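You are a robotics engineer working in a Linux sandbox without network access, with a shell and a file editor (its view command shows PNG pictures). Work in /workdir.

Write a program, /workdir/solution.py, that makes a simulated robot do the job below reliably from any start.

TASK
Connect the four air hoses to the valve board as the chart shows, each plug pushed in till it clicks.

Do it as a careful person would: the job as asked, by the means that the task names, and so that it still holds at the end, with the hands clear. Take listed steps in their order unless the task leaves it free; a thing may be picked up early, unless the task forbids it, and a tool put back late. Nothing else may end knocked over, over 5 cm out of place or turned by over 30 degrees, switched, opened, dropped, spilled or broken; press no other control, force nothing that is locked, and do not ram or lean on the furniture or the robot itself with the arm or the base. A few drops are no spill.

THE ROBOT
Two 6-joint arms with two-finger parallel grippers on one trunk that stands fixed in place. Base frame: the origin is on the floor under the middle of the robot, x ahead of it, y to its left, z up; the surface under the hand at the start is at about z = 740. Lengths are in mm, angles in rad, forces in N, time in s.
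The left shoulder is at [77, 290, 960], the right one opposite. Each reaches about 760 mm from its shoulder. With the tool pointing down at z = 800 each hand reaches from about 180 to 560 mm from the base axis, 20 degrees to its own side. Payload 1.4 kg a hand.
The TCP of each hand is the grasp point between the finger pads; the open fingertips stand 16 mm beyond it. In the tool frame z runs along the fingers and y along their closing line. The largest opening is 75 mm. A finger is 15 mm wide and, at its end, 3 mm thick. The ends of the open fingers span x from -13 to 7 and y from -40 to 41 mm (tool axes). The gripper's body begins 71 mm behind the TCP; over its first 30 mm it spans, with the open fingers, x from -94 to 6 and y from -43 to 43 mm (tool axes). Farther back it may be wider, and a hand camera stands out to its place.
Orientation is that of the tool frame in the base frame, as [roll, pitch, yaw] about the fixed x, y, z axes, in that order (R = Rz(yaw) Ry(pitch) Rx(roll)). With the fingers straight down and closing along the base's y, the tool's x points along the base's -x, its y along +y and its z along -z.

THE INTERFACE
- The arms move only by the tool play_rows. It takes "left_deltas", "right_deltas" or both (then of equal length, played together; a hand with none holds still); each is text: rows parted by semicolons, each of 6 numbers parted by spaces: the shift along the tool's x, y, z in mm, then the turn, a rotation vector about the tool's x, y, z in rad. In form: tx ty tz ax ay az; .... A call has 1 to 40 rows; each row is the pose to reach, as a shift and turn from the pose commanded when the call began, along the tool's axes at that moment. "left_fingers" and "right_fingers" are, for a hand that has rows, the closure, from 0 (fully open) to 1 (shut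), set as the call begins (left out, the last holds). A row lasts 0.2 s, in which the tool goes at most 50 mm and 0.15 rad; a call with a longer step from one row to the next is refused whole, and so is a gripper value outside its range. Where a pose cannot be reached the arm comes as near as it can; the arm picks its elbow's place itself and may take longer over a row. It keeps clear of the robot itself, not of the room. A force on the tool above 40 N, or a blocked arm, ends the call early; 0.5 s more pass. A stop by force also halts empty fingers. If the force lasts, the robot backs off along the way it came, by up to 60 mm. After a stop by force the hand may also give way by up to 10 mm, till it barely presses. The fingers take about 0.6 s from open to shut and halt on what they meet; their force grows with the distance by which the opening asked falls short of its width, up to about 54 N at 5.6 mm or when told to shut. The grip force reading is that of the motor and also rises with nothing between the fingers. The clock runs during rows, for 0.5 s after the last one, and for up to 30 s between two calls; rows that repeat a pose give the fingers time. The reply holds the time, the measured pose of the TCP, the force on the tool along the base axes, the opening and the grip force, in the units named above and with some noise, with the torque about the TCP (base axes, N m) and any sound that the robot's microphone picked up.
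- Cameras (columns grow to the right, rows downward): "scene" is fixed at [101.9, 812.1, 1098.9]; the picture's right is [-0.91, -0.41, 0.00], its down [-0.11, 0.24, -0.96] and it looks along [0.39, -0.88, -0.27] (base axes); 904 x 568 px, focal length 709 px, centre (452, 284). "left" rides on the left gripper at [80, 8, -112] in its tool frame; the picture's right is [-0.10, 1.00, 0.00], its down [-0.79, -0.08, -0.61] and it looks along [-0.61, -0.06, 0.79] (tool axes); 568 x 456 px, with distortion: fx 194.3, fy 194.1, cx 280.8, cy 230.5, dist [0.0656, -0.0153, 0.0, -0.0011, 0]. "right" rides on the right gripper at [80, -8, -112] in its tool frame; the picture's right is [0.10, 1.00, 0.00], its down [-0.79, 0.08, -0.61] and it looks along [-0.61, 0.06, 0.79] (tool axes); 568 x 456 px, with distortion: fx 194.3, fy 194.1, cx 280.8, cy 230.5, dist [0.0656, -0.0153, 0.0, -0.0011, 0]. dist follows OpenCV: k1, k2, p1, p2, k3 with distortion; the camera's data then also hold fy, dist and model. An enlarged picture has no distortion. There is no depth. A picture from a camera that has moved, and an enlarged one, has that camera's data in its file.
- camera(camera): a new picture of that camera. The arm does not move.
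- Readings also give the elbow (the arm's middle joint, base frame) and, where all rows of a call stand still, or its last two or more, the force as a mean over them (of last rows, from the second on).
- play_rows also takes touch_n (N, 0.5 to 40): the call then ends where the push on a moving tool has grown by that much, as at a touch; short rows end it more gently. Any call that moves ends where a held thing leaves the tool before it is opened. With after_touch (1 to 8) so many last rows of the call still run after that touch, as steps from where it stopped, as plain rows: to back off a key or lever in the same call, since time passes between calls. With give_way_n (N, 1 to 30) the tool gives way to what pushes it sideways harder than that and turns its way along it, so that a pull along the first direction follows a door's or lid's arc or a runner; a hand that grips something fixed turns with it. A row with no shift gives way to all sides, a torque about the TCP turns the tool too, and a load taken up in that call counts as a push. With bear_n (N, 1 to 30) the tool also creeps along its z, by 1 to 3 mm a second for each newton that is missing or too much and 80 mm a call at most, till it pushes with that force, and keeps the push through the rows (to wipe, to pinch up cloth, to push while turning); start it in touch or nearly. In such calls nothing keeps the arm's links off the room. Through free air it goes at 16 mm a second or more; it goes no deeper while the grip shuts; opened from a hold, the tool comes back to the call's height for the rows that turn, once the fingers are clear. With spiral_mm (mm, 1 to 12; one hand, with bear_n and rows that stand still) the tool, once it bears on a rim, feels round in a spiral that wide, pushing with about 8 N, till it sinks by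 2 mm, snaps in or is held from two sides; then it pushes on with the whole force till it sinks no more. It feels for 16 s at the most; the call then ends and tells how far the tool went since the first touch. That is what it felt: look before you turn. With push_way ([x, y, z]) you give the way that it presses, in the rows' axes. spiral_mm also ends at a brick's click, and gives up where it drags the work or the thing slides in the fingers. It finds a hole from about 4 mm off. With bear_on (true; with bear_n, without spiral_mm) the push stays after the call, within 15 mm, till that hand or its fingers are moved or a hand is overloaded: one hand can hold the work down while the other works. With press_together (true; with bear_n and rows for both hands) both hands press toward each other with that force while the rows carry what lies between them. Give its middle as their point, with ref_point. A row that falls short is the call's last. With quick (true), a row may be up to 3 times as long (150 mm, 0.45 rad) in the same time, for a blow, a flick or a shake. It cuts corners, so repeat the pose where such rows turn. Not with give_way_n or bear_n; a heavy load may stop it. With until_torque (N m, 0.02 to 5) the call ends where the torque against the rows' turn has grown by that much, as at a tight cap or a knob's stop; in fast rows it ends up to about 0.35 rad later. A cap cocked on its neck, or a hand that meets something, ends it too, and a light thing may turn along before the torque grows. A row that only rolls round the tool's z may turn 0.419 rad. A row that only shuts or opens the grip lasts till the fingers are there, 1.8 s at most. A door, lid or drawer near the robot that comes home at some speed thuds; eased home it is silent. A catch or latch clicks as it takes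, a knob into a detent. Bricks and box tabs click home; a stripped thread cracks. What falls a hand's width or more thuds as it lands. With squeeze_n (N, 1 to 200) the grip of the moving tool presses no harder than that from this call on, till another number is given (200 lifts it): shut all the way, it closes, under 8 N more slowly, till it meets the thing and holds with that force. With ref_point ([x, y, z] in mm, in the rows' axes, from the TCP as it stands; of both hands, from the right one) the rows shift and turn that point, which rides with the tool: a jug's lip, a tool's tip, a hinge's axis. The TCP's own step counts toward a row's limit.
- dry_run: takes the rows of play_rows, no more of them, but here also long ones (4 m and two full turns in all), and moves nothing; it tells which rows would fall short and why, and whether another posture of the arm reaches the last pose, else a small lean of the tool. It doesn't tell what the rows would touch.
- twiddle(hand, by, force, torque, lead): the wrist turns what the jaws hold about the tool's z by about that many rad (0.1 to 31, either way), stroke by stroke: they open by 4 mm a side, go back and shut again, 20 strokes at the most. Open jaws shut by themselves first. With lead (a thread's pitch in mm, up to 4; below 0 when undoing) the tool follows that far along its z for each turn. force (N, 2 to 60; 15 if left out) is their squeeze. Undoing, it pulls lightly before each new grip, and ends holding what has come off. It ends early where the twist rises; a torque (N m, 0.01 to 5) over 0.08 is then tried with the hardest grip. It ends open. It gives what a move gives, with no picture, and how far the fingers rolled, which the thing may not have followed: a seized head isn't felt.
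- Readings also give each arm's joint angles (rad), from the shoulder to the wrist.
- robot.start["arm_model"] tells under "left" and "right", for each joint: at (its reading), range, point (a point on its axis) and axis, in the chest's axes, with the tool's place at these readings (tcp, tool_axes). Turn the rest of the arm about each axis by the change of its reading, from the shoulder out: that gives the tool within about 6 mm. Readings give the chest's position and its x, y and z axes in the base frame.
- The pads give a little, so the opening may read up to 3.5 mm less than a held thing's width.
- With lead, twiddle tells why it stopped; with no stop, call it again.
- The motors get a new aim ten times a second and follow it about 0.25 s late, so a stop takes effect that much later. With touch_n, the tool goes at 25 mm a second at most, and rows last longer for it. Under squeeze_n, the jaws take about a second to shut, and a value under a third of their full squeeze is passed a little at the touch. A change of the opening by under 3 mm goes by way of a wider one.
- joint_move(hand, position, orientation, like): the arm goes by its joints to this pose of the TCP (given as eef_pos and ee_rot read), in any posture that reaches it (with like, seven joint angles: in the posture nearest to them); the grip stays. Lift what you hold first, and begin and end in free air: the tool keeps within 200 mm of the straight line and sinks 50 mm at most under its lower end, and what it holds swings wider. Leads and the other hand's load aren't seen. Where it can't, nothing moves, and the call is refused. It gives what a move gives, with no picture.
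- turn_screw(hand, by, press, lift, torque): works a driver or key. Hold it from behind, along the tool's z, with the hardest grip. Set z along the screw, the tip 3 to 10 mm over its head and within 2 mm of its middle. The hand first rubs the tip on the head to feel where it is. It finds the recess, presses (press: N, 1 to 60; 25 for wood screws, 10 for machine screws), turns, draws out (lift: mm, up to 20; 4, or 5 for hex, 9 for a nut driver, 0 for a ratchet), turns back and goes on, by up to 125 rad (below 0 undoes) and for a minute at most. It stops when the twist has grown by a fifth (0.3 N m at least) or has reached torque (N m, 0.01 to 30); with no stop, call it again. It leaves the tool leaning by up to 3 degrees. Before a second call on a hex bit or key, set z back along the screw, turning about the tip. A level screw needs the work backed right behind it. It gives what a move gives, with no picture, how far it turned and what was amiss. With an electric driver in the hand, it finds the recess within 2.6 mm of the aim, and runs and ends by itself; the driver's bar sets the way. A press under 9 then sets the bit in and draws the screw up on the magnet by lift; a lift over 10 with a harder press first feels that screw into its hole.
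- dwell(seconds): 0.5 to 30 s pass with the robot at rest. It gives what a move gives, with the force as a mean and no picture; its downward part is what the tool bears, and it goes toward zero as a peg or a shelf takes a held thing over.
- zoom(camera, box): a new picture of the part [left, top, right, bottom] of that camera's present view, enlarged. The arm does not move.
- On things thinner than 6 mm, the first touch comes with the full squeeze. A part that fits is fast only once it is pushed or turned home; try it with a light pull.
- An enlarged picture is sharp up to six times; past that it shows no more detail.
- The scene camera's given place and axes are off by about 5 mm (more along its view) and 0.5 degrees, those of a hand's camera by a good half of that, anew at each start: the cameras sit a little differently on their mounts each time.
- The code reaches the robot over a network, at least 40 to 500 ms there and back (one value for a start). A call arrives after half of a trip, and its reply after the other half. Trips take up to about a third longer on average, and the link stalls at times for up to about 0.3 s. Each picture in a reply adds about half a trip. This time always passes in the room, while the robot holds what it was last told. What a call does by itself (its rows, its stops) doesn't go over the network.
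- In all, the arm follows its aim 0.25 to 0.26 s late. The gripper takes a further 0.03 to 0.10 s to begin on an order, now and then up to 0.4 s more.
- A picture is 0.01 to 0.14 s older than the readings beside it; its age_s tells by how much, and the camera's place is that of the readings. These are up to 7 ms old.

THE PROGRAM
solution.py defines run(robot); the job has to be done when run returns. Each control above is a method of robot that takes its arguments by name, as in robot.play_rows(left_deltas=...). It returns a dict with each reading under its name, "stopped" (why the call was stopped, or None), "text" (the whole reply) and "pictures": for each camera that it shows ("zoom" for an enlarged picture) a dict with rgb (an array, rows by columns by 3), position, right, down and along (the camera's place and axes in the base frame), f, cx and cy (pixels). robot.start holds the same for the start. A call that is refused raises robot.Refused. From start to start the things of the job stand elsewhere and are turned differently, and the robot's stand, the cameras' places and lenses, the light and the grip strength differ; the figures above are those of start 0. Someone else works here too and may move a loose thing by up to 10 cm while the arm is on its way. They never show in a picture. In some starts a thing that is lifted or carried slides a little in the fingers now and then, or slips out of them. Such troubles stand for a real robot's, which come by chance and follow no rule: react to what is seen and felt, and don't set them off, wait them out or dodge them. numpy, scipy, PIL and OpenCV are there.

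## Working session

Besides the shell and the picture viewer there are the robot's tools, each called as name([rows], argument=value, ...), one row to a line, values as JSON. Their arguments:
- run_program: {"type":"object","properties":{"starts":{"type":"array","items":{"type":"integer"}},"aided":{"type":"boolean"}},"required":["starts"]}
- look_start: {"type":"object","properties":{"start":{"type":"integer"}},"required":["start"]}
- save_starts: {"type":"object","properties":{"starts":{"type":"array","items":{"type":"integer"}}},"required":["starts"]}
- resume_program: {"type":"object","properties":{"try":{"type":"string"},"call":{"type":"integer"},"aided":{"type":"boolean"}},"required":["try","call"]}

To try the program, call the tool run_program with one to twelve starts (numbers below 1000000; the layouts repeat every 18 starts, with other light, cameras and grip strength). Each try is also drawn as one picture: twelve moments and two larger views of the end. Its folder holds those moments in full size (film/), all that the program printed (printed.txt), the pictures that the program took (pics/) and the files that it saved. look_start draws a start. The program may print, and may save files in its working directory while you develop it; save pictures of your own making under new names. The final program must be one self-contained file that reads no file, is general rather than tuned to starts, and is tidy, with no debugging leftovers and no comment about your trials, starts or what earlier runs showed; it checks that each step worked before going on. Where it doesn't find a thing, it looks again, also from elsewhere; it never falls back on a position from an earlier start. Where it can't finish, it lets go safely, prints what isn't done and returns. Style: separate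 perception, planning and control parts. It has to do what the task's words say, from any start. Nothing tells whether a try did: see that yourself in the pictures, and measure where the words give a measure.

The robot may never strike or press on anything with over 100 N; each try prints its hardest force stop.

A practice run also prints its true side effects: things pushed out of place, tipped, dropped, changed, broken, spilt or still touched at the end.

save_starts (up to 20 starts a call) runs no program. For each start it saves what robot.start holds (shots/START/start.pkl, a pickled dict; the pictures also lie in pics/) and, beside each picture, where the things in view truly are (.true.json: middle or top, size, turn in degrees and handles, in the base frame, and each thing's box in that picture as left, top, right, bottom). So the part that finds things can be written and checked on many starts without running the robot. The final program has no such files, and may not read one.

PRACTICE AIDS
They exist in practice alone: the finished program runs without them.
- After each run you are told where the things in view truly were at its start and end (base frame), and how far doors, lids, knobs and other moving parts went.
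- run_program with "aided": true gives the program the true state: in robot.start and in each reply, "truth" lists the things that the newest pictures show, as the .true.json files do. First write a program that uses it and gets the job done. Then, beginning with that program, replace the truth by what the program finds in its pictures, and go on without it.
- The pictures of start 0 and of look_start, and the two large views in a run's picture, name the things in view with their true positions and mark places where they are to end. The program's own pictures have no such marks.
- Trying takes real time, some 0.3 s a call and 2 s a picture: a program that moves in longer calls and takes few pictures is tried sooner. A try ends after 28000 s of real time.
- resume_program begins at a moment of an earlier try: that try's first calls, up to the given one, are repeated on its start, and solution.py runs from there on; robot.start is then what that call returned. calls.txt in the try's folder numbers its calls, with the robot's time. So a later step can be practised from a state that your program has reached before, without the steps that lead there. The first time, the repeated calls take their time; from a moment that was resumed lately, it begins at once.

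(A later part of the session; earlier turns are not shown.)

```bash
cd /workdir/dev; cat d_plug.py d2_sense.py e_arm.py
```

```text
# ======================================================================================================
# Perception: plugs and hoses
# ======================================================================================================
def table_tint(view):
    """The table's colour in this picture, scaled to a mean of one."""
    x, y = np.meshgrid(np.arange(-190.0, -30.0, 4.0), np.arange(-220.0, 220.0, 4.0))
    pixels = view.pixels(np.stack([x, y, np.zeros_like(x)], -1))
    colours = sample(view.rgb, pixels)[view.shows(pixels)].astype(float)
    tint = np.median(colours[colours.sum(1) >= np.median(colours.sum(1))], axis=0)
    return tint / tint.mean()


class Colours:
    """How strongly each pixel shows each hose colour, with the table taken as grey."""

    def __init__(self, rgb, tint):
        balanced = cv2.GaussianBlur(rgb.astype(np.float32), (0, 0), 0.7) / tint.astype(np.float32)
        r, g, b = np.moveaxis(balanced, -1, 0)
        self.light = balanced.mean(-1)
        self.strength = {"red": r - np.maximum(g, b), "green": g - np.maximum(r, b), "blue": b - r,
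                         "yellow": np.minimum(r, g) - b}
        table = np.percentile(self.light, 80)
        self.black = balanced.max(-1) < 0.3 * table
        top = np.minimum(balanced.max(-1), 0.8 * table) + 12  # what is brighter still is gloss
        self.mask = {"red": self.strength["red"] > 0.38 * top,
                     "green": (self.strength["green"] > 0.14 * top) & (g - r > 0.3 * top),
                     "blue": (self.strength["blue"] > 0.38 * top) & (b > 1.1 * g),
                     "yellow": (self.strength["yellow"] > 0.33 * top) & (r > 0.95 * g)}


@dataclass
class Sight:
    """A picture, its colours, and its pixels per mm at the point that was looked at."""
    view: View
    colours: Colours
    scale: float

    def hose_bits(self):
        """For each pixel, one bit for each hose colour that shows within about a millimetre."""
        room = np.ones((2 * int(1.2 * self.scale + 0.5) + 1,) * 2, np.uint8)
        return sum(cv2.dilate(self.colours.mask[colour].astype(np.uint8), room) * BIT[colour] for colour in COLOURS)


@dataclass
class Plug:
    """A plug; its x runs from the middle of its coloured body towards its pin."""
    colour: str
    pose: Pose
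    quality: float = 1.0
    radius, height, extent = HEX_CORNER, HEX_FLAT, (-8.0, 16.0)


@dataclass
class Stretch:
    """A short, straight piece of a hose that lies on the table; its x runs along it."""
    colour: str
    pose: Pose
    radius, height, extent = HOSE_RADIUS, HOSE_RADIUS, (-28.0, 28.0)


def distance(part, other):
    return np.linalg.norm(part.pose.p - other.pose.p)


HEXAGON = HEX_CORNER * np.array([[0, np.cos(a), np.sin(a)] for a in np.radians(np.arange(0, 360, 60))])
FACE_NORMALS = (HEXAGON + np.roll(HEXAGON, -1, 0)) / (2 * HEX_FLAT)
PLUG_CORNERS = np.concatenate([HEXAGON + [x, 0, 0] for x in (-BODY_HALF, BODY_HALF, NUT_END)])
BLURS = (0.85, 0.7, 0.55, 0.42, 0.3, 0.22, 0.17, 0.15, 0.14)
SURE_QUALITY = 0.37


def edge_support(view, layers, plugs):
    """How well a picture bears out each of the poses, by the edges of the body and the nut and by the colour.

    `layers` are the picture's colourfulness and its brightness.
    """
    count = len(plugs.p)
    back_turn = np.swapaxes(plugs.R, 1, 2)
    corners = view.pixels(plugs.p[:, None] + PLUG_CORNERS @ back_turn).reshape(count, 3, 6, 2)
    eye = apply(back_turn, view.camera.p - plugs.p)
    sides, back, front = (np.clip(12 * beyond / np.linalg.norm(eye, axis=1, keepdims=True), 0, 1) for beyond in
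                          (eye @ FACE_NORMALS.T - HEX_FLAT, -eye[:, :1] - BODY_HALF, eye[:, :1] - NUT_END))
    weights = np.stack([np.maximum(sides, back), sides, 0.6 * np.maximum(sides, front),
                        0.6 * np.maximum(sides, np.roll(sides, 1, 1))], 1)
    starts = np.concatenate([corners, corners[:, :1]], 1)
    ways = np.concatenate([np.roll(corners, -1, 2), corners[:, 1:2]], 1) - starts
    pixels = starts[..., None, :] + ways[..., None, :] * np.linspace(0.12, 0.88, 5)[:, None]
    ways = (ways / (np.linalg.norm(ways, axis=-1, keepdims=True) + 1e-9))[..., None, None, :]
    slopes = sample(layers[..., 1:], pixels.reshape(count, -1, 2)).reshape(count, 4, 6, 5, 2, 2)
    along = np.linalg.norm((slopes * ways).sum(-1), axis=-1)
    across = np.linalg.norm(slopes[..., 0] * ways[..., 1] - slopes[..., 1] * ways[..., 0], axis=-1)
    edges = np.clip(across - along, 0, None)
    edges = (edges / (edges + 0.03)).mean(-1) - 0.25

    rear, fore, nut = np.moveaxis(pixels[:, :3, :, 2], 1, 0)
    outward, forward = 0.2 * (rear - rear.mean(1, keepdims=True)), 0.5 * (nut - fore)
    inside, outside, behind, ahead = (sample(layers[..., 0], spots) for spots in
                                      (rear - outward, rear + outward, fore - forward, fore + forward))
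    regions = (inside - outside * (1 - sides)) * back + (behind - ahead) * sides
    end_on = np.clip(2 - sides.sum(1), 0, None)
    return (((edges * weights).sum((1, 2)) + 0.6 * regions.sum(1)) /
            (0.6 * weights.sum((1, 2)) + 0.6 * (back + sides).sum(1) + 3 * end_on))


def edge_layers(colours, colour, blur):
    """Where a picture has the colour, and the slopes of that colour and of the brightness along its rows and columns."""
    light = colours.light + 12
    layers = [cv2.GaussianBlur(layer, (0, 0), blur) for layer in
              (np.clip(colours.strength[colour] / light, -0.1, 0.8), 0.5 * np.log(light))]
    slopes = [blur * np.gradient(layer, axis=axis) for layer in layers for axis in (1, 0)]
    return np.dstack([np.clip(layers[0] / 0.3, 0, 1), *slopes])


def search_plug(sight, colour, guess, spread, tries=2500):
    """The plug's pose that a picture bears out best, within `spread` along and about the axes of `guess`.

    A swarm of poses is bred round after round, against ever less blurred edges.
    """
    def posed(steps):
        return guess @ Pose(steps[:, :3], Rotation.from_euler("xyz", steps[:, 3:]).as_matrix())

    chance, spread = np.random.default_rng(0), np.array(spread)
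    steps = spread * chance.uniform(-1, 1, (4 * tries, 6))
    for blur, keep in zip(BLURS, np.geomspace(tries / 8, 10, len(BLURS)).astype(int)):
        support = edge_support(sight.view, edge_layers(sight.colours, colour, max(blur * sight.scale, 0.6)), posed(steps))
        order = np.argsort(0.016 * np.log1p(10 * (steps / spread) ** 2).sum(1) - support)[:keep]
        best, quality = steps[order], support[order[0]]
        a, b, c = best[chance.integers(keep, size=(3, tries))]
        steps = a + chance.random((tries, 1)) * (b - c) + 0.025 * blur * spread * chance.standard_normal((tries, 6))
        steps = np.concatenate([best, np.clip(steps, -1.2 * spread, 1.2 * spread)])
    return Plug(colour, posed(best)[0], quality)


def plug_likeness(view, mask, plugs):
    """How well the coloured pixels fit each of the poses: body and collar coloured, nut and flanks not."""
    body = np.array([(x, y, 0) for x in (-7, 0, 7) for y in (-5, 0, 5)])
    collar = np.array([(-15, 0, 0), (-18, 0, 0), (-22, 0, 0), (-26, 0, 0)])
    nut = np.array([(19, -4, 0), (19, 4, 0), (24, 0, 0), (29, 0, 0)])
    flanks = np.array([(x, side * y, 0) for x, y in ((-21, 7), (-25, 7), (-4, 14), (5, 14)) for side in (-1, 1)])
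    points = np.concatenate([body, collar, nut, flanks])
    weights = np.concatenate([np.full(len(part), weight / len(part)) for part, weight in
                              ((body, 0.5), (collar, 0.5), (nut, -0.5), (flanks, -0.6))])
    pixels = view.pixels(np.array([plug(points) for plug in plugs]))
    return sample(mask.astype(np.float32), pixels) @ weights


def table_grid(low, high, step, z):
    x, y = np.meshgrid(np.arange(low[0], high[0], step), np.arange(low[1], high[1], step), indexing="ij")
    return np.stack([x, y, np.full_like(x, z)], -1)


TABLE_CORNERS = ((-255.0, -298.0), (40.0, 440.0))


def behind_face(points):
    return (points[..., 0] > PLATE_FRONT) & (points[..., 1] < PLATE_HALF + 25)


def lying_plugs(sight, colour):
    """The plugs of a colour that one picture shows lying on the table."""
    view, mask, grid = sight.view, sight.colours.mask[colour], table_grid(*TABLE_CORNERS, 1.0, HEX_FLAT)
    depth = cv2.distanceTransform(sample(mask.astype(np.uint8), view.pixels(grid)), cv2.DIST_L2, 5)
    blobs, count = ndimage.label(depth > 5.0)
    for blob in range(1, count + 1):
        spots = grid[blobs == blob]
        middle = spots.mean(0)
        if len(spots) > 900 or behind_face(middle):
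            continue
        tries = [flat_pose(*(middle + [dx, dy, 0]), heading) for dx in (-3, 0, 3) for dy in (-3, 0, 3)
                 for heading in np.radians(np.arange(0, 360, 7.5))]
        likeness = plug_likeness(view, mask, tries)
        if likeness.max() > 0.5:
            plug = search_plug(sight, colour, tries[likeness.argmax()], (5.0, 4.0, 1.0, 0.1, 0.05, 0.25), 300)
            likeness = plug_likeness(view, mask, [plug.pose])[0]
            if plug.quality > 0.25 and likeness > 0.5:
                yield replace(plug, quality=plug.quality * likeness)


def find_plugs(sights, colour, seated, count):
    """The `count` surest loose plugs of a colour, from all pictures together."""
    found = []
    for sight in sights:
        for plug in lying_plugs(sight, colour):
            at_port = sight.view.on_plane(sight.view.pixels(plug.pose.p), 2, PORT_Z)
            if all(np.linalg.norm(at_port - plug_at_port(port, SEATED_DEPTH).p) > 14 for port in seated):
                found.append(plug)
    plugs = []
    for plug in sorted(found, key=lambda plug: -plug.quality):
        same = [other for other in plugs if distance(plug, other) < 14]
        if same:
            same[0].quality += plug.quality
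        else:
            plugs.append(plug)
    return sorted(plugs, key=lambda plug: -plug.quality)[:count]


def silhouette(view, plug):
    """The pixels that a plug's body and collar cover, with a little room round them."""
    corners = np.concatenate([1.25 * HEXAGON + [x, 0, 0] for x in (-BODY_HALF - 2, NUT_END)] +
                             [0.7 * HEXAGON + [COLLAR_END - 2, 0, 0]])
    pixels = np.clip(view.pixels(plug(corners)), -5000, 5000).astype(np.int32)
    return cv2.fillConvexPoly(np.zeros(view.rgb.shape[:2], np.uint8), cv2.convexHull(pixels), 1) > 0


def hose_bits_at(sights, points, but=None, least=1):
    """The hose colours at points in space, on which all pictures that show a point agree; `but` is left out."""
    agreed, seen = np.full(points.shape[:-1], sum(BIT.values()), np.uint8), 0
    for sight in sights:
        pixels = sight.view.pixels(points)
        shown = sight.view.shows(pixels)
        columns, rows = np.moveaxis(np.rint(pixels * shown[..., None]).astype(int), -1, 0)
        hidden = sight.colours.black | silhouette(sight.view, but.pose) if isinstance(but, Plug) else sight.colours.black
        shown &= ~hidden[rows, columns]
        agreed[shown] &= sight.hose_bits[rows, columns][shown]
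        seen = seen + shown
    return agreed * (seen >= least)


def find_stretches(sights, colours, low, high):
    """Pieces of hose that lie on the table between the corners `low` and `high`, one every 8 mm or so."""
    grid = table_grid(low, high, 1.0, HOSE_RADIUS)
    bits = hose_bits_at(sights, grid, least=min(len(sights), 2)) * ~behind_face(grid)
    x, y = np.mgrid[-11:12, -11:12].astype(np.float32)
    window = np.float32(np.hypot(x, y) <= 11)
    stretches = []
    for colour in colours:
        mask = np.float32(bits & BIT[colour] > 0)
        area, *moments = (cv2.filter2D(mask, -1, window * weight) for weight in (1, x, y, x * x, x * y, y * y))
        mx, my, xx, xy, yy = np.array(moments) / np.maximum(area, 1)
        mean, half = (xx + yy) / 2, np.hypot((xx - yy) / 2, xy)
        ridge = (mask > 0) & (area > 60) & (np.hypot(mx, my) < 0.9) & (mean + half > 30) & (mean - half < 8.5)
        taken = np.zeros(mask.shape, np.uint8)
        for cell in zip(*np.nonzero(ridge)):
            if not taken[cell]:
                cv2.circle(taken, (int(cell[1]), int(cell[0])), 7, 1, -1)
                heading = 0.5 * np.arctan2(2 * xy[cell], xx[cell] - yy[cell])
                stretches.append(Stretch(colour, flat_pose(*(grid[cell] + [mx[cell], my[cell], 0]), heading)))
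    return stretches


def find_again(sight, part):
    """A plug or a stretch as a close picture shows it; None if it isn't about where it was."""
    if isinstance(part, Plug):
        guesses = [part, *(plug for plug in lying_plugs(sight, part.colour) if 6 < distance(plug, part) < 25)]
        seen = max((search_plug(sight, part.colour, guess.pose.levelled(), (12.0, 12.0, 7.0, 0.2, 0.12, 0.3), 1500)
                    for guess in guesses), key=lambda plug: plug.quality)
        return seen if seen.quality > SURE_QUALITY else None
    near = find_stretches([sight], [part.colour], part.pose.p - 32, part.pose.p + 32)
    seen = min(near, key=functools.partial(distance, part), default=None)
    if seen is None or distance(seen, part) > 13:
        return None
    abreast = seen.pose(seen.pose.inverse()(part.pose.p) * [1, 0, 0])
    swing = wrap(2 * (seen.pose.heading - part.pose.heading)) / 2
    return Stretch(part.colour, flat_pose(*abreast, part.pose.heading + swing))


@dataclass
class Table:
    """What a round of pictures shows of the table."""
    sights: list
    plugs: list = field(default_factory=list)
    stretches: list = field(default_factory=list)

    def cluttered(self, points, but):
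        """Which points lie in something coloured other than the part `but`."""
        bits = hose_bits_at(self.sights, points, but)
        return (bits if isinstance(but, Plug) else bits & (sum(BIT.values()) - BIT[but.colour])) > 0

    def neighbours(self, part):
        """The plugs and the other colours' stretches that lie near a part."""
        others = [plug for plug in self.plugs if plug.colour != part.colour or distance(plug, part) > 14]
        others += [stretch for stretch in self.stretches if stretch.colour != part.colour]
        return [other for other in others if distance(other, part) < 55]

    def add_close_look(self, sight, part, seen, lying_colours):
        """Take in a close picture, in which `part` was found as `seen`."""
        self.sights.append(sight)
        self.plugs = [seen if plug is part else plug for plug in self.plugs]
        self.stretches += find_stretches([sight], set(lying_colours) - {part.colour}, seen.pose.p - 60, seen.pose.p + 60)


def empty_ports(sights):
    """The ports whose golden ring two pictures or more show whole."""
    rings = [mark for mark in MARKS if mark.ring]
    ports = [mark.port for sight in sights
             for mark, _ in match_marks(sight.view, {True: goldness(sight.view.rgb)}, rings, 5.5, 0.85)]
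    return {port for port in ports if ports.count(port) > 1}


def locate_port(view, port):
    """Where the picture shows a port's mouth, from the edge of its golden ring; None if too little of it shows."""
    gold, blue = goldness(view.rgb), view.rgb[..., 2].astype(np.float32)
    angles = np.radians(np.arange(-20, 201, 4))
    spokes = np.stack([np.zeros_like(angles), np.cos(angles), np.sin(angles)], 1)
    middle, rows = port_point(port), np.arange(len(angles))
    for reach in (5.0, 2.5, 1.0):
        radii = RING_RADII[1] + np.arange(-reach - 1, reach + 1.01, 0.1)
        pixels = view.pixels(middle + spokes[:, None] * radii[:, None])
        golds, blues = (ndimage.gaussian_filter1d(sample(layer, pixels), 2, axis=1) for layer in (gold, blue))
        rim = (golds[:, :-20] > 0.12) & (golds[:, 20:] < 0.5 * golds[:, :-20]) & (blues[:, 20:] > 1.5 * blues[:, :-20])
        drop = np.where(rim, golds[:, 8:-12] - golds[:, 12:-8], 0)[:, ::-1]
        strong = (drop >= ndimage.maximum_filter1d(drop, 15, axis=1)) & (drop > 0.5 * drop.max(1, keepdims=True))
        good = strong.any(1) & view.shows(pixels).all(1)
        if good.sum() < 14:
            return None
        edge = (middle + spokes * radii[10:-10][::-1][strong.argmax(1), None])[good]
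        shift, _, errors = fit(lambda s: (np.linalg.norm(edge - middle - [0, *s], axis=1) - RING_RADII[1]) / 0.15,
                               np.zeros(2), np.zeros(2), prior([4.0, 4.0]), POSE_STEPS[:2], 2 * reach)
        middle = middle + [0, *shift]
    return middle if (np.abs(errors) < 2).sum() >= 14 else None


# ======================================================================================================
# Perception: the chart
# ======================================================================================================
def chart_dots(view, colours):
    """The chart's black dots as (pixel, colour of the line that hangs from it), in the upright picture."""
    light = colours.light[::-1, ::-1]
    masks = np.array([colours.mask[colour][::-1, ::-1] for colour in COLOURS])
    dark = (light < 0.5 * cv2.morphologyEx(light, cv2.MORPH_CLOSE, np.ones((31, 31), np.uint8))) & ~masks.any(0)
    depth = cv2.distanceTransform(dark.astype(np.uint8), cv2.DIST_L2, 5)
    blobs, count = ndimage.label((depth > 2.7) & (depth >= 0.8 * ndimage.maximum_filter(depth, 9)))
    dots = []
    for blob, box in enumerate(ndimage.find_objects(blobs), 1):
        rows, columns = np.nonzero(blobs[box] == blob)
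        row, column = int(box[0].start + rows.mean()), int(box[1].start + columns.mean())
        radius = depth[box].max()
        below = masks[:, row + int(1.3 * radius):row + int(4 * radius), max(column - int(radius), 0):column + int(radius) + 1]
        if np.ptp(rows) < 2 * radius and np.ptp(columns) < 2 * radius and below.size:
            lengths = below.any(2).mean(1)
            if lengths.max() > 0.6:
                dots.append((np.array([column, row]), COLOURS[lengths.argmax()]))
    return dots


def read_chart(view, colours):
    """The hose colour for each port, from the chart's row of dots, which runs as the ports do; None if unclear."""
    dots = sorted(chart_dots(view, colours), key=lambda dot: dot[0][0])
    for (first, _), (last, _) in itertools.combinations(dots, 2):
        if last[0] - first[0] < 100:
            continue
        across = unit((last - first)[::-1] * [1.0, -1.0])
        row = [colour for pixel, colour in dots if abs((pixel - first) @ across) < 4]
        if sorted(row) == sorted(COLOURS * 2):
            return row
    return None


# ======================================================================================================
# The arm's model
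# ======================================================================================================
JOINTS = [0, 1, 3, 4, 5, 6]
ELBOW, WRIST_YAW = 2, 4
LEAST_ELBOW = 0.52  # the robot doesn't stretch an arm much farther
STIFFNESS = np.array([80.0, 80.0, 80.0, 10.0, 10.0, 10.0]) * 1000
FRICTION = np.array([7.8, 7.0, 16.0, 14.0, 12.0, 11.5]) / 1000
FRICTION_UNDER_LOAD = np.array([0, 1.8, 0, 0, 0, 0]) / 1000
FRICTION_BIAS = np.array([-0.5, -2.5, -3.5, 0, 0, 0]) / 1000
LEVER = np.array([1, 1, 1, 200, 200, 200.0])


def read_pose(readings, hand):
    return Pose(np.array(readings[hand + "_eef_pos"], float),
                Rotation.from_euler("xyz", readings[hand + "_ee_rot"]).as_matrix())


def frame(position, axes):
    return Pose(np.array(position, float), Rotation.from_matrix(np.array(axes, float).T).as_matrix())


def camera_pose(picture):
    return frame(picture["position"], [picture["right"], picture["down"], picture["along"]])


class Chain:
    """One arm's joints as the robot describes them, in the base frame."""

    def __init__(self, start, hand):
        model, chest = start["arm_model"][hand], frame(start["chest position"], start["chest axes"])
        self.zero, self.limits = np.array(model["at"])[JOINTS], np.array(model["range"])[JOINTS]
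        self.points = chest(np.array(model["point"])[JOINTS])
        self.axes = np.array([unit(chest.R @ axis) for axis in np.array(model["axis"])[JOINTS]])
        self.skews = np.cross(np.eye(3), self.axes[:, None])
        self.tool_at_zero = chest @ frame(model["tcp"], model["tool_axes"])

    def links(self, q):
        """The tool's pose, and each joint's axis and a point on it; q may hold many postures."""
        angles = (q - self.zero)[..., None, None]
        turns = np.eye(3) + np.sin(angles) * self.skews + (1 - np.cos(angles)) * (self.skews @ self.skews)
        shifts = self.points - apply(turns, self.points)
        poses = list(itertools.accumulate((Pose(shifts[..., i, :], turns[..., i, :, :]) for i in range(6)),
                                          Pose.__matmul__))
        R, p = np.stack([pose.R for pose in poses], -3), np.stack([pose.p for pose in poses], -2)
        return poses[-1] @ self.tool_at_zero, apply(R, self.axes), apply(R, self.points) + p

    def tool(self, q):
        return self.links(q)[0]

    def jacobian(self, q, point=(0, 0, 0)):
        tool, axes, points = self.links(q)
        return np.vstack([np.cross(axes, tool(point) - points).T, axes.T])

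    def gravity(self, q):
        """The weight's torque at each joint in N m, from rough masses of the links."""
        tool, axes, points = self.links(q)
        centres = np.stack([points[..., 0, :], points[..., 1:3, :].mean(-2), points[..., 2:4, :].mean(-2),
                            points[..., 4, :], points[..., 5, :], tool([-35.0, 0, -95])], -2)
        carried = np.triu(np.ones((6, 6))) * [0, 1.4, 1.0, 0.45, 0.4, 0.7]
        moments = carried @ centres - carried.sum(1, keepdims=True) * points
        return (axes * np.cross(moments, [0, 0, -9.81e-3])).sum(-1)

    def solve(self, pose, q, low=-np.inf, high=np.inf):
        """The posture near q and within the bounds that comes nearest to `pose`, and by how many mm it misses."""
        q = np.broadcast_to(q, pose.p.shape[:-1] + (6,))
        for _ in range(25):
            tool, axes, points = self.links(q)
            miss = tool.step_to(pose) * LEVER
            slopes = np.concatenate([np.cross(axes, tool.p[..., None, :] - points), axes], -1) * LEVER
            normal = slopes @ np.swapaxes(slopes, -1, -2) + 30 * np.eye(6)
            change = np.linalg.solve(normal, apply(slopes, miss)[..., None])[..., 0]
            change *= np.minimum(1, 0.5 / (np.abs(change).max(-1, keepdims=True) + 1e-9))
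            before, q = q, np.clip(q + change, low, high)
            if np.abs(q - before).max() < 1e-4:
                break
        return q, np.linalg.norm(miss, axis=-1)

    def friction(self, q):
        """By how much each joint stays behind its aim after moving down, and after moving up."""
        band = FRICTION + FRICTION_UNDER_LOAD * np.abs(self.gravity(q))
        return np.array([-band, band]) + FRICTION_BIAS


class Calibration:
    """Where the tool and its camera truly are in the board's frame at given joint readings.

    It is learnt from pictures of the board: the joints' offsets, their sag and backlash under the arm's weight,
    the camera's seat and the board's place.
    """
    OFFSET, SAG, LASH, SEAT, BOARD = (slice(i, i + 6) for i in range(0, 30, 6))
    MEAN = np.r_[np.zeros(24), 475.0, 0.0, TABLE_Z, np.zeros(3)]
    SIGMA = np.r_[0.015, 0.015, 0.015, 0.05, 0.05, 0.05, 1e-4, 0.002, 0.002, 0.01, 0.01, 0.01, 1e-4, 1e-3, 1e-3,
                  0.004, 0.004, 0.004, 2.5, 2.5, 4.0, 0.006, 0.006, 0.006, 100, 100, 6, 0.01, 0.01, 0.3]
    SCATTER = np.array([0.35, 0.35, 0.35, 0.002, 0.002, 0.002])

    def __init__(self, chain, mount):
        self.chain, self.mount = chain, mount
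        self.values = self.MEAN.copy()
        self.sightings = []

    def joints(self, q, values, torque=None):
        torque = self.chain.gravity(q) if torque is None else torque
        return q + values[self.OFFSET] + values[self.SAG] * torque + values[self.LASH] * np.tanh(torque / 0.1)

    def board(self, values=None):
        place = (self.values if values is None else values)[self.BOARD]
        return Pose(place[:3], turn(place[3:]))

    def seat(self, values=None):
        error = (self.values if values is None else values)[self.SEAT]
        return self.mount @ Pose(error[:3], turn(error[3:]))

    def tool(self, q):
        return self.board().inverse() @ self.chain.tool(self.joints(q, self.values))

    def camera(self, q):
        return self.tool(q) @ self.seat()

    def solve(self, pose, q, margin=0.035):
        """The joint readings near q that bring the tool nearest to `pose`, and by how many mm it misses."""
        low, high = self.chain.limits.T + [[margin], [-margin]]
        low[ELBOW] = LEAST_ELBOW + margin
        for _ in range(2):
            error = self.joints(q, self.values) - q
            true, miss = self.chain.solve(self.board() @ pose, q + error, low + error, high + error)
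            q = true - error
        return q, miss

    def learn(self, q, fix):
        spread = np.linalg.inv(fix.information + prior([300.0] * 3, [1.0] * 3)) + np.diag(self.SCATTER ** 2)
        self.sightings.append((q, fix.view.camera.p, fix.view.camera.R, np.linalg.cholesky(np.linalg.inv(spread)).T))
        q, p, R, weights = (np.array(column) for column in zip(*self.sightings))
        torque = self.chain.gravity(q)

        def residuals(values):
            cameras = self.board(values).inverse() @ self.chain.tool(self.joints(q, values, torque)) @ self.seat(values)
            return apply(weights, Pose(p, R).step_to(cameras)).ravel()

        for scale in ((1e3, 3.0) if len(q) < 6 else (3.0,)):
            self.values = fit(residuals, self.values, self.MEAN, prior(self.SIGMA), self.SIGMA * 2e-3, scale, 6)[0]
```

```bash
cd /workdir/dev; cat g_plan.py
```

```text
# ======================================================================================================
# Planning: grips
# ======================================================================================================
@dataclass
class Grip:
    """A way to take a lying plug or stretch: the tool's pose in that part's level frame, and the way in."""
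    kind: type
    lean: float
    roll: float
    skew: float
    gap: float
    tool: Pose
    up: np.ndarray
    cost: float

    @property
    def turned_back(self):
        return abs(self.skew) > np.pi / 2

    def straightened(self):
        return make_grip(self.kind, np.degrees(self.lean), 0, 180 * self.turned_back)


LEANS, PLAYS = (36, 30, 42), (9.5, 5.0)
HOVER = 70.0


def make_grip(kind, lean, roll=0, skew=0, play=PLAYS[0], cost=0.0):
    """Angles in degrees: fingers leaning along the part, tipped to its side, and askew to it (shutting turns it)."""
    askew = abs((skew + 90) % 180 - 90)
    cost += (roll / 15) ** 2 + (askew / 17) ** 2 + (PLAYS[0] - play) / 3
    lean, roll, skew, askew = np.radians([lean, roll, skew, askew])
    gap = 2 * kind.radius / np.cos(askew) + 19 * np.tan(askew) + play
    depth = (kind.height - (gap / 2 + 1) * abs(np.sin(roll))) / np.cos(roll)
    tipped = Pose(np.zeros(3), turn([0, 0, skew]) @ turn([roll, 0, 0]))
    upright = tool_pose([-2.5, 0, -depth], 0, lean)
    return Grip(kind, lean, roll, skew, gap, tipped @ upright.moved(-upright.R @ FINGER_TIP), tipped.R[:, 2], cost)


PLUGGING_GRIPS = [make_grip(Plug, lean, *rest, cost=((lean - 37) / 10) ** 2) for lean, *rest in
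                  itertools.product(LEANS, (0, 8, -8, 16, -16), (0, 8, -8, 16, -16, 24, -24), PLAYS)]


@functools.lru_cache(maxsize=None)
def laying_grips(kind, turned_back):
    rolls = (0, 10, -10, 18, -18) if kind is Plug else (0, 9, -9)
    return [make_grip(kind, lean, roll, 180 * turned_back + skew, play, abs(lean - 15) / 40)
            for lean, roll, skew, play in itertools.product((0, 15, 28), rolls, (0, 15, -15), PLAYS)]


def hand_points(gap):
    """Points on the outside of the fingers, the gripper's body and the camera, in the tool's frame."""
    z = np.linspace(FINGER_DEPTHS[0], FINGER_DEPTHS[-1], 12)
    front, thickness = (np.interp(z, FINGER_DEPTHS, sizes) for sizes in (FINGER_FRONTS, FINGER_THICKNESS))
    fingers = [np.c_[FINGER_TIP[0] + (front - FINGER_TIP[0]) * share, side * (gap / 2 + 2 + (thickness - 2) * width), z]
               for share, width in ((0, 1), (0.5, 0.7), (1, 0)) for side in (-1, 1)]
    body = list(itertools.product(np.linspace(-94, 6, 6), (-43, 43), (-74, -101)))
    camera = CAMERA_MIDDLE + CAMERA_HALF * np.array(list(itertools.product((-1, 0, 1), repeat=3)))
    return np.concatenate([*fingers, body, camera])


def fixtures(seated):
    """Boxes, as lowest and highest corner, round the board, what stands beside and behind it, and seated plugs."""
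    boxes = [((0, -PLATE_HALF, -50), (70, PLATE_HALF, BLOCK_TOP)), ((10, -92, -50), (70, 92, 102)),
             ((PLATE_FRONT, -PLATE_HALF - 8, -50), (80, PLATE_HALF + 8, PLATE_TOP)),
             ((-190, -700, -50), (0, -298, 28)), ((-5, -700, -50), (200, -250, 55)),
             ((55, -700, -50), (300, 700, 120)), ((85, -700, -50), (300, 700, 300))]
    boxes += [((-40, PORT_Y[port] - 9, PORT_Z - 9), (0, PORT_Y[port] + 9, PORT_Z + 9)) for port in seated]
    return np.array(boxes, float)


def clearance(points, boxes):
    """The least distance from each set of points to the boxes; below zero inside one."""
    beyond = np.maximum(boxes[:, 0] - points[..., None, :], points[..., None, :] - boxes[:, 1])
    gaps = np.linalg.norm(np.maximum(beyond, 0), axis=-1) + np.minimum(beyond.max(-1), 0)
    return gaps.min((-1, -2))


def finger_room(grip):
    """Points of the room that the fingers pass on their way down and in, in the part's level frame."""
    across = np.linspace(grip.kind.radius + 2.5, grip.gap / 2 + 3, 4)
    heights = np.array([2, 9, 17, 27, 39]) - grip.kind.height
    points = np.array(list(itertools.product((-9, -4, 1, 6, 11), np.r_[across, -across], heights)))
    return points @ turn([0, 0, grip.skew]).T + np.outer(points[:, 2], [*grip.up[:2], 0])


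def pinch_risk(part, grips, other):
    """The risk, from 0 to 1, that each grip of a part takes a hose along or lands on a plug, which is half as bad."""
    line = (part.pose.levelled().inverse() @ other.pose)(np.outer(np.linspace(*other.extent, 15), [1, 0, 0]))
    skews, gaps = np.array([(grip.skew, grip.gap) for grip in grips]).T[..., None]
    spots = (line @ [1, 1j, 0]) * np.exp(-1j * skews)
    abreast = np.abs(spots.real - 1) < 7 + 1.1 * other.radius
    inside = np.clip((gaps / 2 + 2.25 + other.radius - np.abs(spots.imag)) / 3, 0, 1)
    return (abreast * inside).max(1) / (2 if isinstance(other, Plug) else 1)


# ======================================================================================================
# Planning: the next step
# ======================================================================================================
WAITING_Y, FREE_Y = 318.0, -42.0  # where a waiting hose's left plug is laid, and the least y for its right one
OPEN_SPOTS = ((-120.0, 30.0), (-170.0, -50.0), (-170.0, 110.0))
# Costs: of a grip that pinches a second thing, of a step that only prepares another, and of a hose out of its turn.
PINCHING, DETOUR, OUT_OF_TURN = 20.0, 8.0, 14.0


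@dataclass
class Step:
    """Take a plug or a stretch with an arm, and either push it into a port or lay it down at a better place."""
    arm: object
    part: object
    grip: Grip
    cost: float
    port: int = None
    place: Pose = None

    @property
    def grips(self):
        return PLUGGING_GRIPS if self.place is None else laying_grips(self.grip.kind, self.grip.turned_back)

    def tool(self, height):
        """The tool's pose on its way to the grip, `height` short of it."""
        level = self.part.pose.levelled()
        return (level @ self.grip.tool).moved(level.R @ self.grip.up * height)


def cheapest(steps):
    return min((step for step in steps if step is not None and np.isfinite(step.cost)), key=lambda step: step.cost,
               default=None)


def dearer(steps, extra):
    return [replace(step, cost=step.cost + extra) for step in steps]


@dataclass
class Hose:
    """The loose plugs of one colour, from right to left."""
    colour: str
    plugs: list

    def x_at(self, y):
        """Where the straight line between the plugs runs at `y`."""
        return np.interp(y, *np.array([plug.pose.p[1::-1] for plug in self.plugs]).T)

    def touches(self, other):
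        """Whether the two hoses cross or lie against each other."""
        low = max(hose.plugs[0].pose.p[1] for hose in (self, other))
        high = min(hose.plugs[-1].pose.p[1] for hose in (self, other))
        apart = self.x_at([low, high]) - other.x_at([low, high])
        return low < high and apart.max() > -10 and apart.min() < 10


class Planner:
    """Chooses the next step from what lies where, what each arm can reach and what has failed so far.

    A finished hose stands out from the board as a loop, under which no plug can be taken.  So the hoses are
    finished one by one, the narrow loops first and from right to left.  Those that have to wait are drawn to the
    left beforehand, which brings one plug between the two sides' loops and the other beside them.
    """

    def __init__(self, arms, chart):
        self.arms, self.chart = arms, chart
        self.seated, self.failures, self.moves = set(), [], []
        self.middle = {arm.hand: arm.model.solve(tool_pose([-110, 40 * arm.side, 40], 0, 0.5), arm.chain.zero)[0]
                       for arm in arms}
        self.pushers = {(arm.hand, port) for arm in arms for port in range(len(PORT_Y)) if self.can_push(arm, port)}
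        self.first = min(COLOURS, key=lambda colour: (np.ptp(self.ports(colour)), PORT_Y[self.ports(colour)[0]]))

    def ports(self, colour):
        return [port for port, wanted in enumerate(self.chart) if wanted == colour]

    def open_ports(self, colour):
        return [port for port in self.ports(colour) if port not in self.seated]

    def seated_ports(self, colour):
        return [port for port in self.ports(colour) if port in self.seated]

    def loops(self):
        """The lowest and highest y of each finished hose."""
        return [np.sort(PORT_Y[self.ports(colour)]) for colour in COLOURS if not self.open_ports(colour)]

    def covered(self, points, margin):
        """Which points lie under a loop, or within `margin` of its sides."""
        x, y = points[..., 0], points[..., 1]
        return np.any([(low - margin < y) & (y < high + margin) for low, high in self.loops()], 0) & (x > -LOOP_REACH - 20)

    # What an arm can do
    def reaches(self, arm, poses, margin=0.05):
        q, miss = arm.model.solve(poses, self.middle[arm.hand], margin)
        camera = (arm.chain.tool(q) @ Pose(CAMERA_MIDDLE, np.eye(3))).p
        return (miss < 1) & ((camera[..., 0] > STAND_FRONT) | (camera[..., 2] > STAND_TOP))

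    def can_push(self, arm, port):
        poses = [plug_at_port(port, SEATED_DEPTH + 25) @ make_grip(Plug, lean).tool for lean in LEANS]
        return PORT_Y[port] * arm.side > -100 and self.reaches(arm, stack(poses)).all()

    def pushing_arms(self, colour):
        return [arm for arm in self.arms if any((arm.hand, port) in self.pushers for port in self.open_ports(colour))]

    def grip_costs(self, arm, part, grips, table=None):
        """What speaks against each grip: awkward angles, a narrow pass by the board, and things under the fingers."""
        level = part.pose.levelled()
        tools = level @ stack([grip.tool for grip in grips])
        ups = np.array([grip.up for grip in grips]) @ level.R.T
        hands = np.array([tools[i](hand_points(grip.gap)) for i, grip in enumerate(grips)])
        room = np.min([clearance(hands + height * ups[:, None], fixtures(self.seated)) for height in (0, 18, 36)], 0)
        costs = np.array([grip.cost for grip in grips]) + (np.clip(8 - room, 0, None) / 4) ** 2
        usable = np.flatnonzero(room > 0)
        for height, margin in ((0, 0.05), (HOVER, 0.035)):
            if len(usable):
                usable = usable[self.reaches(arm, tools.moved(height * ups)[usable], margin)]
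        if table is not None and len(usable):
            points = level(np.array([finger_room(grips[i]) for i in usable]))
            costs[usable] += 2.5 * np.sqrt(table.cluttered(points, part).sum(1) / 4)
            costs += PINCHING * np.max([pinch_risk(part, grips, other) for other in table.neighbours(part)] or [0], 0)
        return np.where(np.isin(np.arange(len(grips)), usable), costs, np.inf)

    def best_grip(self, arm, part, grips, table=None):
        costs = self.grip_costs(arm, part, grips, table)
        for step in self.failures:
            if step.arm is arm and step.part.colour == part.colour and distance(step.part, part) < 25:
                costs += [1.2 + (grip is step.grip) for grip in grips]
        return grips[costs.argmin()], costs.min()

    # Plugging in
    def first_end_cost(self, plug, port, hose):
        """What speaks against beginning a hose with this plug and port: mostly, where its other plug will get to."""
        if self.seated_ports(hose.colour):
            return 0.0
        if len(hose.plugs) < 2:
            return 4.0
        from_left = plug is hose.plugs[-1]
        way = hose.plugs[0 if from_left else -1].pose.p - port_point(port)
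        span = np.hypot(*way[:2])
        covered = self.covered(port_point(port) + way * min(HOSE_SPAN / span, 1), 45)
        crossed = from_left != (port == self.ports(hose.colour)[0])
        return max(HOSE_SLACK - span, 0) / 25 + 6.0 * covered + 2.5 * crossed + 2.0 * from_left

    def plugging_steps(self, hose, table):
        for plug, arm in itertools.product(hose.plugs, self.pushing_arms(hose.colour)):
            grip, cost = self.best_grip(arm, plug, PLUGGING_GRIPS, table)
            for port in self.open_ports(hose.colour):
                if (arm.hand, port) in self.pushers:
                    yield Step(arm, plug, grip, cost + self.first_end_cost(plug, port, hose), port=port)

    def way_to(self, port, plug):
        """Poses that take a lifted plug before its port, and its hose round the tips of loops that it lies under."""
        y, way = plug.p[1], [plug.moved([min(-70 - plug.p[0], 0), 0, 0])]
        passed = [loop for loop in self.loops() for anchor in self.seated_ports(self.chart[port])
                  if all((leg - y) * (leg - end) < 0 for leg in loop for end in PORT_Y[[anchor, port]])]
        if passed:
            side, legs = np.sign(y - PORT_Y[port]), np.ravel(passed)
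            near, far = legs[np.argmax(legs * side)], legs[np.argmin(legs * side)]
            way += [flat_pose(-LOOP_REACH, near + 20 * side, 80, 0.55 * side),
                    flat_pose(-LOOP_REACH, far - 70 * side, 90, 0.2 * side)]
        return way + [plug_at_port(port, -45).moved([0, 0, 30])]

    # Moving things on the table
    def carrying_steps(self, part, places, drawbacks, table):
        for arm, turned_back in itertools.product(self.arms, (False, True)):
            grip, cost = self.best_grip(arm, part, laying_grips(type(part), turned_back), table)
            if np.isfinite(cost):
                total = np.where(self.reaches(arm, places @ grip.straightened().tool), cost + drawbacks, np.inf)
                yield Step(arm, part, grip, total.min(), place=places[total.argmin()])

    def moving_steps(self, part, places, drawbacks, table):
        """Steps that bring a part to one of the places; where it is hard to take, its hose is taken near it."""
        if not len(drawbacks):
            return []
        steps = list(self.carrying_steps(part, places, drawbacks, table))
        if all(step.cost > min(drawbacks) + 5 for step in steps):
            near = [other for other in table.stretches if other.colour == part.colour and 30 < distance(other, part) < 115]
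            for stretch in near[::2]:
                with_part = places @ (part.pose.levelled().inverse() @ stretch.pose)
                steps += self.carrying_steps(stretch, with_part, drawbacks + 1.0 + distance(stretch, part) / 45, table)
        return dearer(steps, 0.8 * self.moves.count(part.colour))

    def handy_places(self, plug, table):
        """Places from which a plug could be taken to its port with ease, and what speaks against each."""
        places = stack([flat_pose(x, y, HEX_FLAT, plug.pose.heading + swing) for x, y, swing in itertools.product(
            (-80, -110, -140, -170), np.arange(-240, 281, 40), np.radians(np.arange(-75, 76, 25)))])
        shift, swing = places.p - plug.pose.p, np.abs(wrap(places.heading - plug.pose.heading))
        plain = places @ make_grip(Plug, LEANS[0]).tool
        handy = np.any([self.reaches(arm, plain, 0.3) for arm in self.pushing_arms(plug.colour)], 0)
        handy &= np.linalg.norm(shift, axis=1) + 60 * swing > 40
        for port in self.seated_ports(plug.colour):
            handy &= np.linalg.norm(places.p - port_point(port), axis=1) < HOSE_SPAN
        around = np.array(list(itertools.product(np.arange(-14, 30, 4), np.arange(-20, 21, 4), (-5, 10, 25))), float)
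        points = places.p[:, None] + around @ np.swapaxes(places.R, 1, 2)
        clutter = table.cluttered(points, plug).sum(1)
        backward = np.clip(-shift @ plug.pose.R[:, 0], 0, None)
        drawbacks = (np.sqrt(clutter / 4) + 3.0 * self.covered(places.p, 25) + np.linalg.norm(shift, axis=1) / 120 +
                     backward / 150 + 0.7 * swing)
        return places[handy], drawbacks[handy]

    def clearing_steps(self, plug, table):
        """Steps that take a loose hose or plug, which lies against this plug, a little to the side."""
        level, plain = plug.pose.levelled(), [make_grip(Plug, LEANS[0])]
        against = [other for other in table.neighbours(plug)
                   if self.open_ports(other.colour) and pinch_risk(plug, plain, other)[0] > 0.2]
        if not against:
            return []
        other = min(against, key=functools.partial(distance, plug))
        place = other.pose.levelled().moved(np.copysign(38, level.inverse()(other.pose.p)[1]) * level.R[:, 1])
        off_table = not TABLE_CORNERS[0][0] + 45 < place.p[0] < -25
        return [] if off_table else self.moving_steps(other, stack([place]), np.zeros(1), table)

    def easing_steps(self, plug, table):
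        """Steps after which a plug that is hard to take will be easier to."""
        unhindered = min(self.best_grip(arm, plug, PLUGGING_GRIPS)[1] for arm in self.pushing_arms(plug.colour))
        return (self.moving_steps(plug, *self.handy_places(plug, table), table) +
                dearer(self.clearing_steps(plug, table), min(unhindered, 5.0)))

    def waiting_places(self, hose, others):
        """Places far to the left for a hose's left plug, and what speaks against each: mostly, hoses close by."""
        heads, rows = np.arange(-190.0, -59.0, 5.0), np.array([WAITING_Y - HOSE_LENGTH, 150.0, WAITING_Y])
        own = hose.x_at(rows[0])
        lines = heads[:, None] + np.outer(own - heads, [0.6, 0.25, 0.0])
        drawbacks = np.abs(heads - own) / 100
        for other in others:
            side = np.sign(own - other.x_at(rows[0]))
            drawbacks += (np.clip(45 - side * (lines - other.x_at(rows)), 0, 60) ** 2).mean(1) / 500
        return stack([flat_pose(x, WAITING_Y, HEX_FLAT, np.pi / 2) for x in heads]), drawbacks - drawbacks.min()

    def drawing_steps(self, hoses, table):
        """Steps that draw a waiting hose to the left; they are urgent where it is in the way of the first hose."""
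        first = [hose for hose in hoses if hose.colour == self.first]
        begun = any(self.seated_ports(hose.colour) for hose in hoses)
        for hose in hoses:
            if (hose.colour == self.first or len(hose.plugs) < 2 or hose.plugs[0].pose.p[1] > FREE_Y
                    or hose.plugs[1].pose.p[1] > WAITING_Y - 25 or self.moves.count(hose.colour) > 3):
                continue
            places, drawbacks = self.waiting_places(hose, [other for other in hoses if other is not hose])
            delay = 8.0 if begun else 2.0 if first and not hose.touches(first[0]) else -6.0
            yield from self.moving_steps(hose.plugs[1], places, drawbacks + delay, table)
            yield from dearer(self.clearing_steps(hose.plugs[1], table), DETOUR + delay)

    def fetching_steps(self, colour, table):
        """Steps that pull in the far end of a hose whose plug isn't to be seen."""
        ends = [plug.pose.p for plug in table.plugs if plug.colour == colour]
        stretches = [stretch for stretch in table.stretches if stretch.colour == colour]
        if len(ends) == len(self.open_ports(colour)) or not stretches:
            return []
        spot = np.array([*OPEN_SPOTS[self.moves.count(colour) % len(OPEN_SPOTS)], HOSE_RADIUS])
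        anchor = [*ends, *map(port_point, self.seated_ports(colour)), spot][0]
        last = max(stretches, key=lambda stretch: np.linalg.norm(stretch.pose.p - anchor))
        places = stack([last.pose.moved(unit(spot - last.pose.p) * pull) for pull in (110, 85, 60)])
        return self.moving_steps(last, places, np.arange(3.0), table)

    # The choice
    def hoses(self, table):
        """The unfinished hoses in the order in which they are to be connected."""
        def turn_to_come(hose):
            ports = self.ports(hose.colour)
            narrow = np.ptp(ports) == 1
            return len(self.open_ports(hose.colour)), not narrow, PORT_Y[ports[0]] if narrow else -hose.x_at(FREE_Y)

        plugs = sorted(table.plugs, key=lambda plug: plug.pose.p[1])
        hoses = [Hose(colour, [plug for plug in plugs if plug.colour == colour]) for colour in COLOURS]
        return sorted((hose for hose in hoses if hose.plugs), key=turn_to_come)

    def next_step(self, table):
        hoses = self.hoses(table)
        best = cheapest([*self.drawing_steps(hoses, table),
                         *(step for colour in COLOURS for step in self.fetching_steps(colour, table))])
        for rank, hose in enumerate(hoses):
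            if best is not None and best.cost < OUT_OF_TURN * rank:
                break
            steps = list(self.plugging_steps(hose, table))
            if all(step.cost > DETOUR for step in steps):
                for plug in hose.plugs:
                    outlook = min(self.first_end_cost(plug, port, hose) for port in self.open_ports(hose.colour))
                    steps += dearer(self.easing_steps(plug, table), DETOUR + outlook)
            best = cheapest([best, *dearer(steps, OUT_OF_TURN * rank)])
        return best
```

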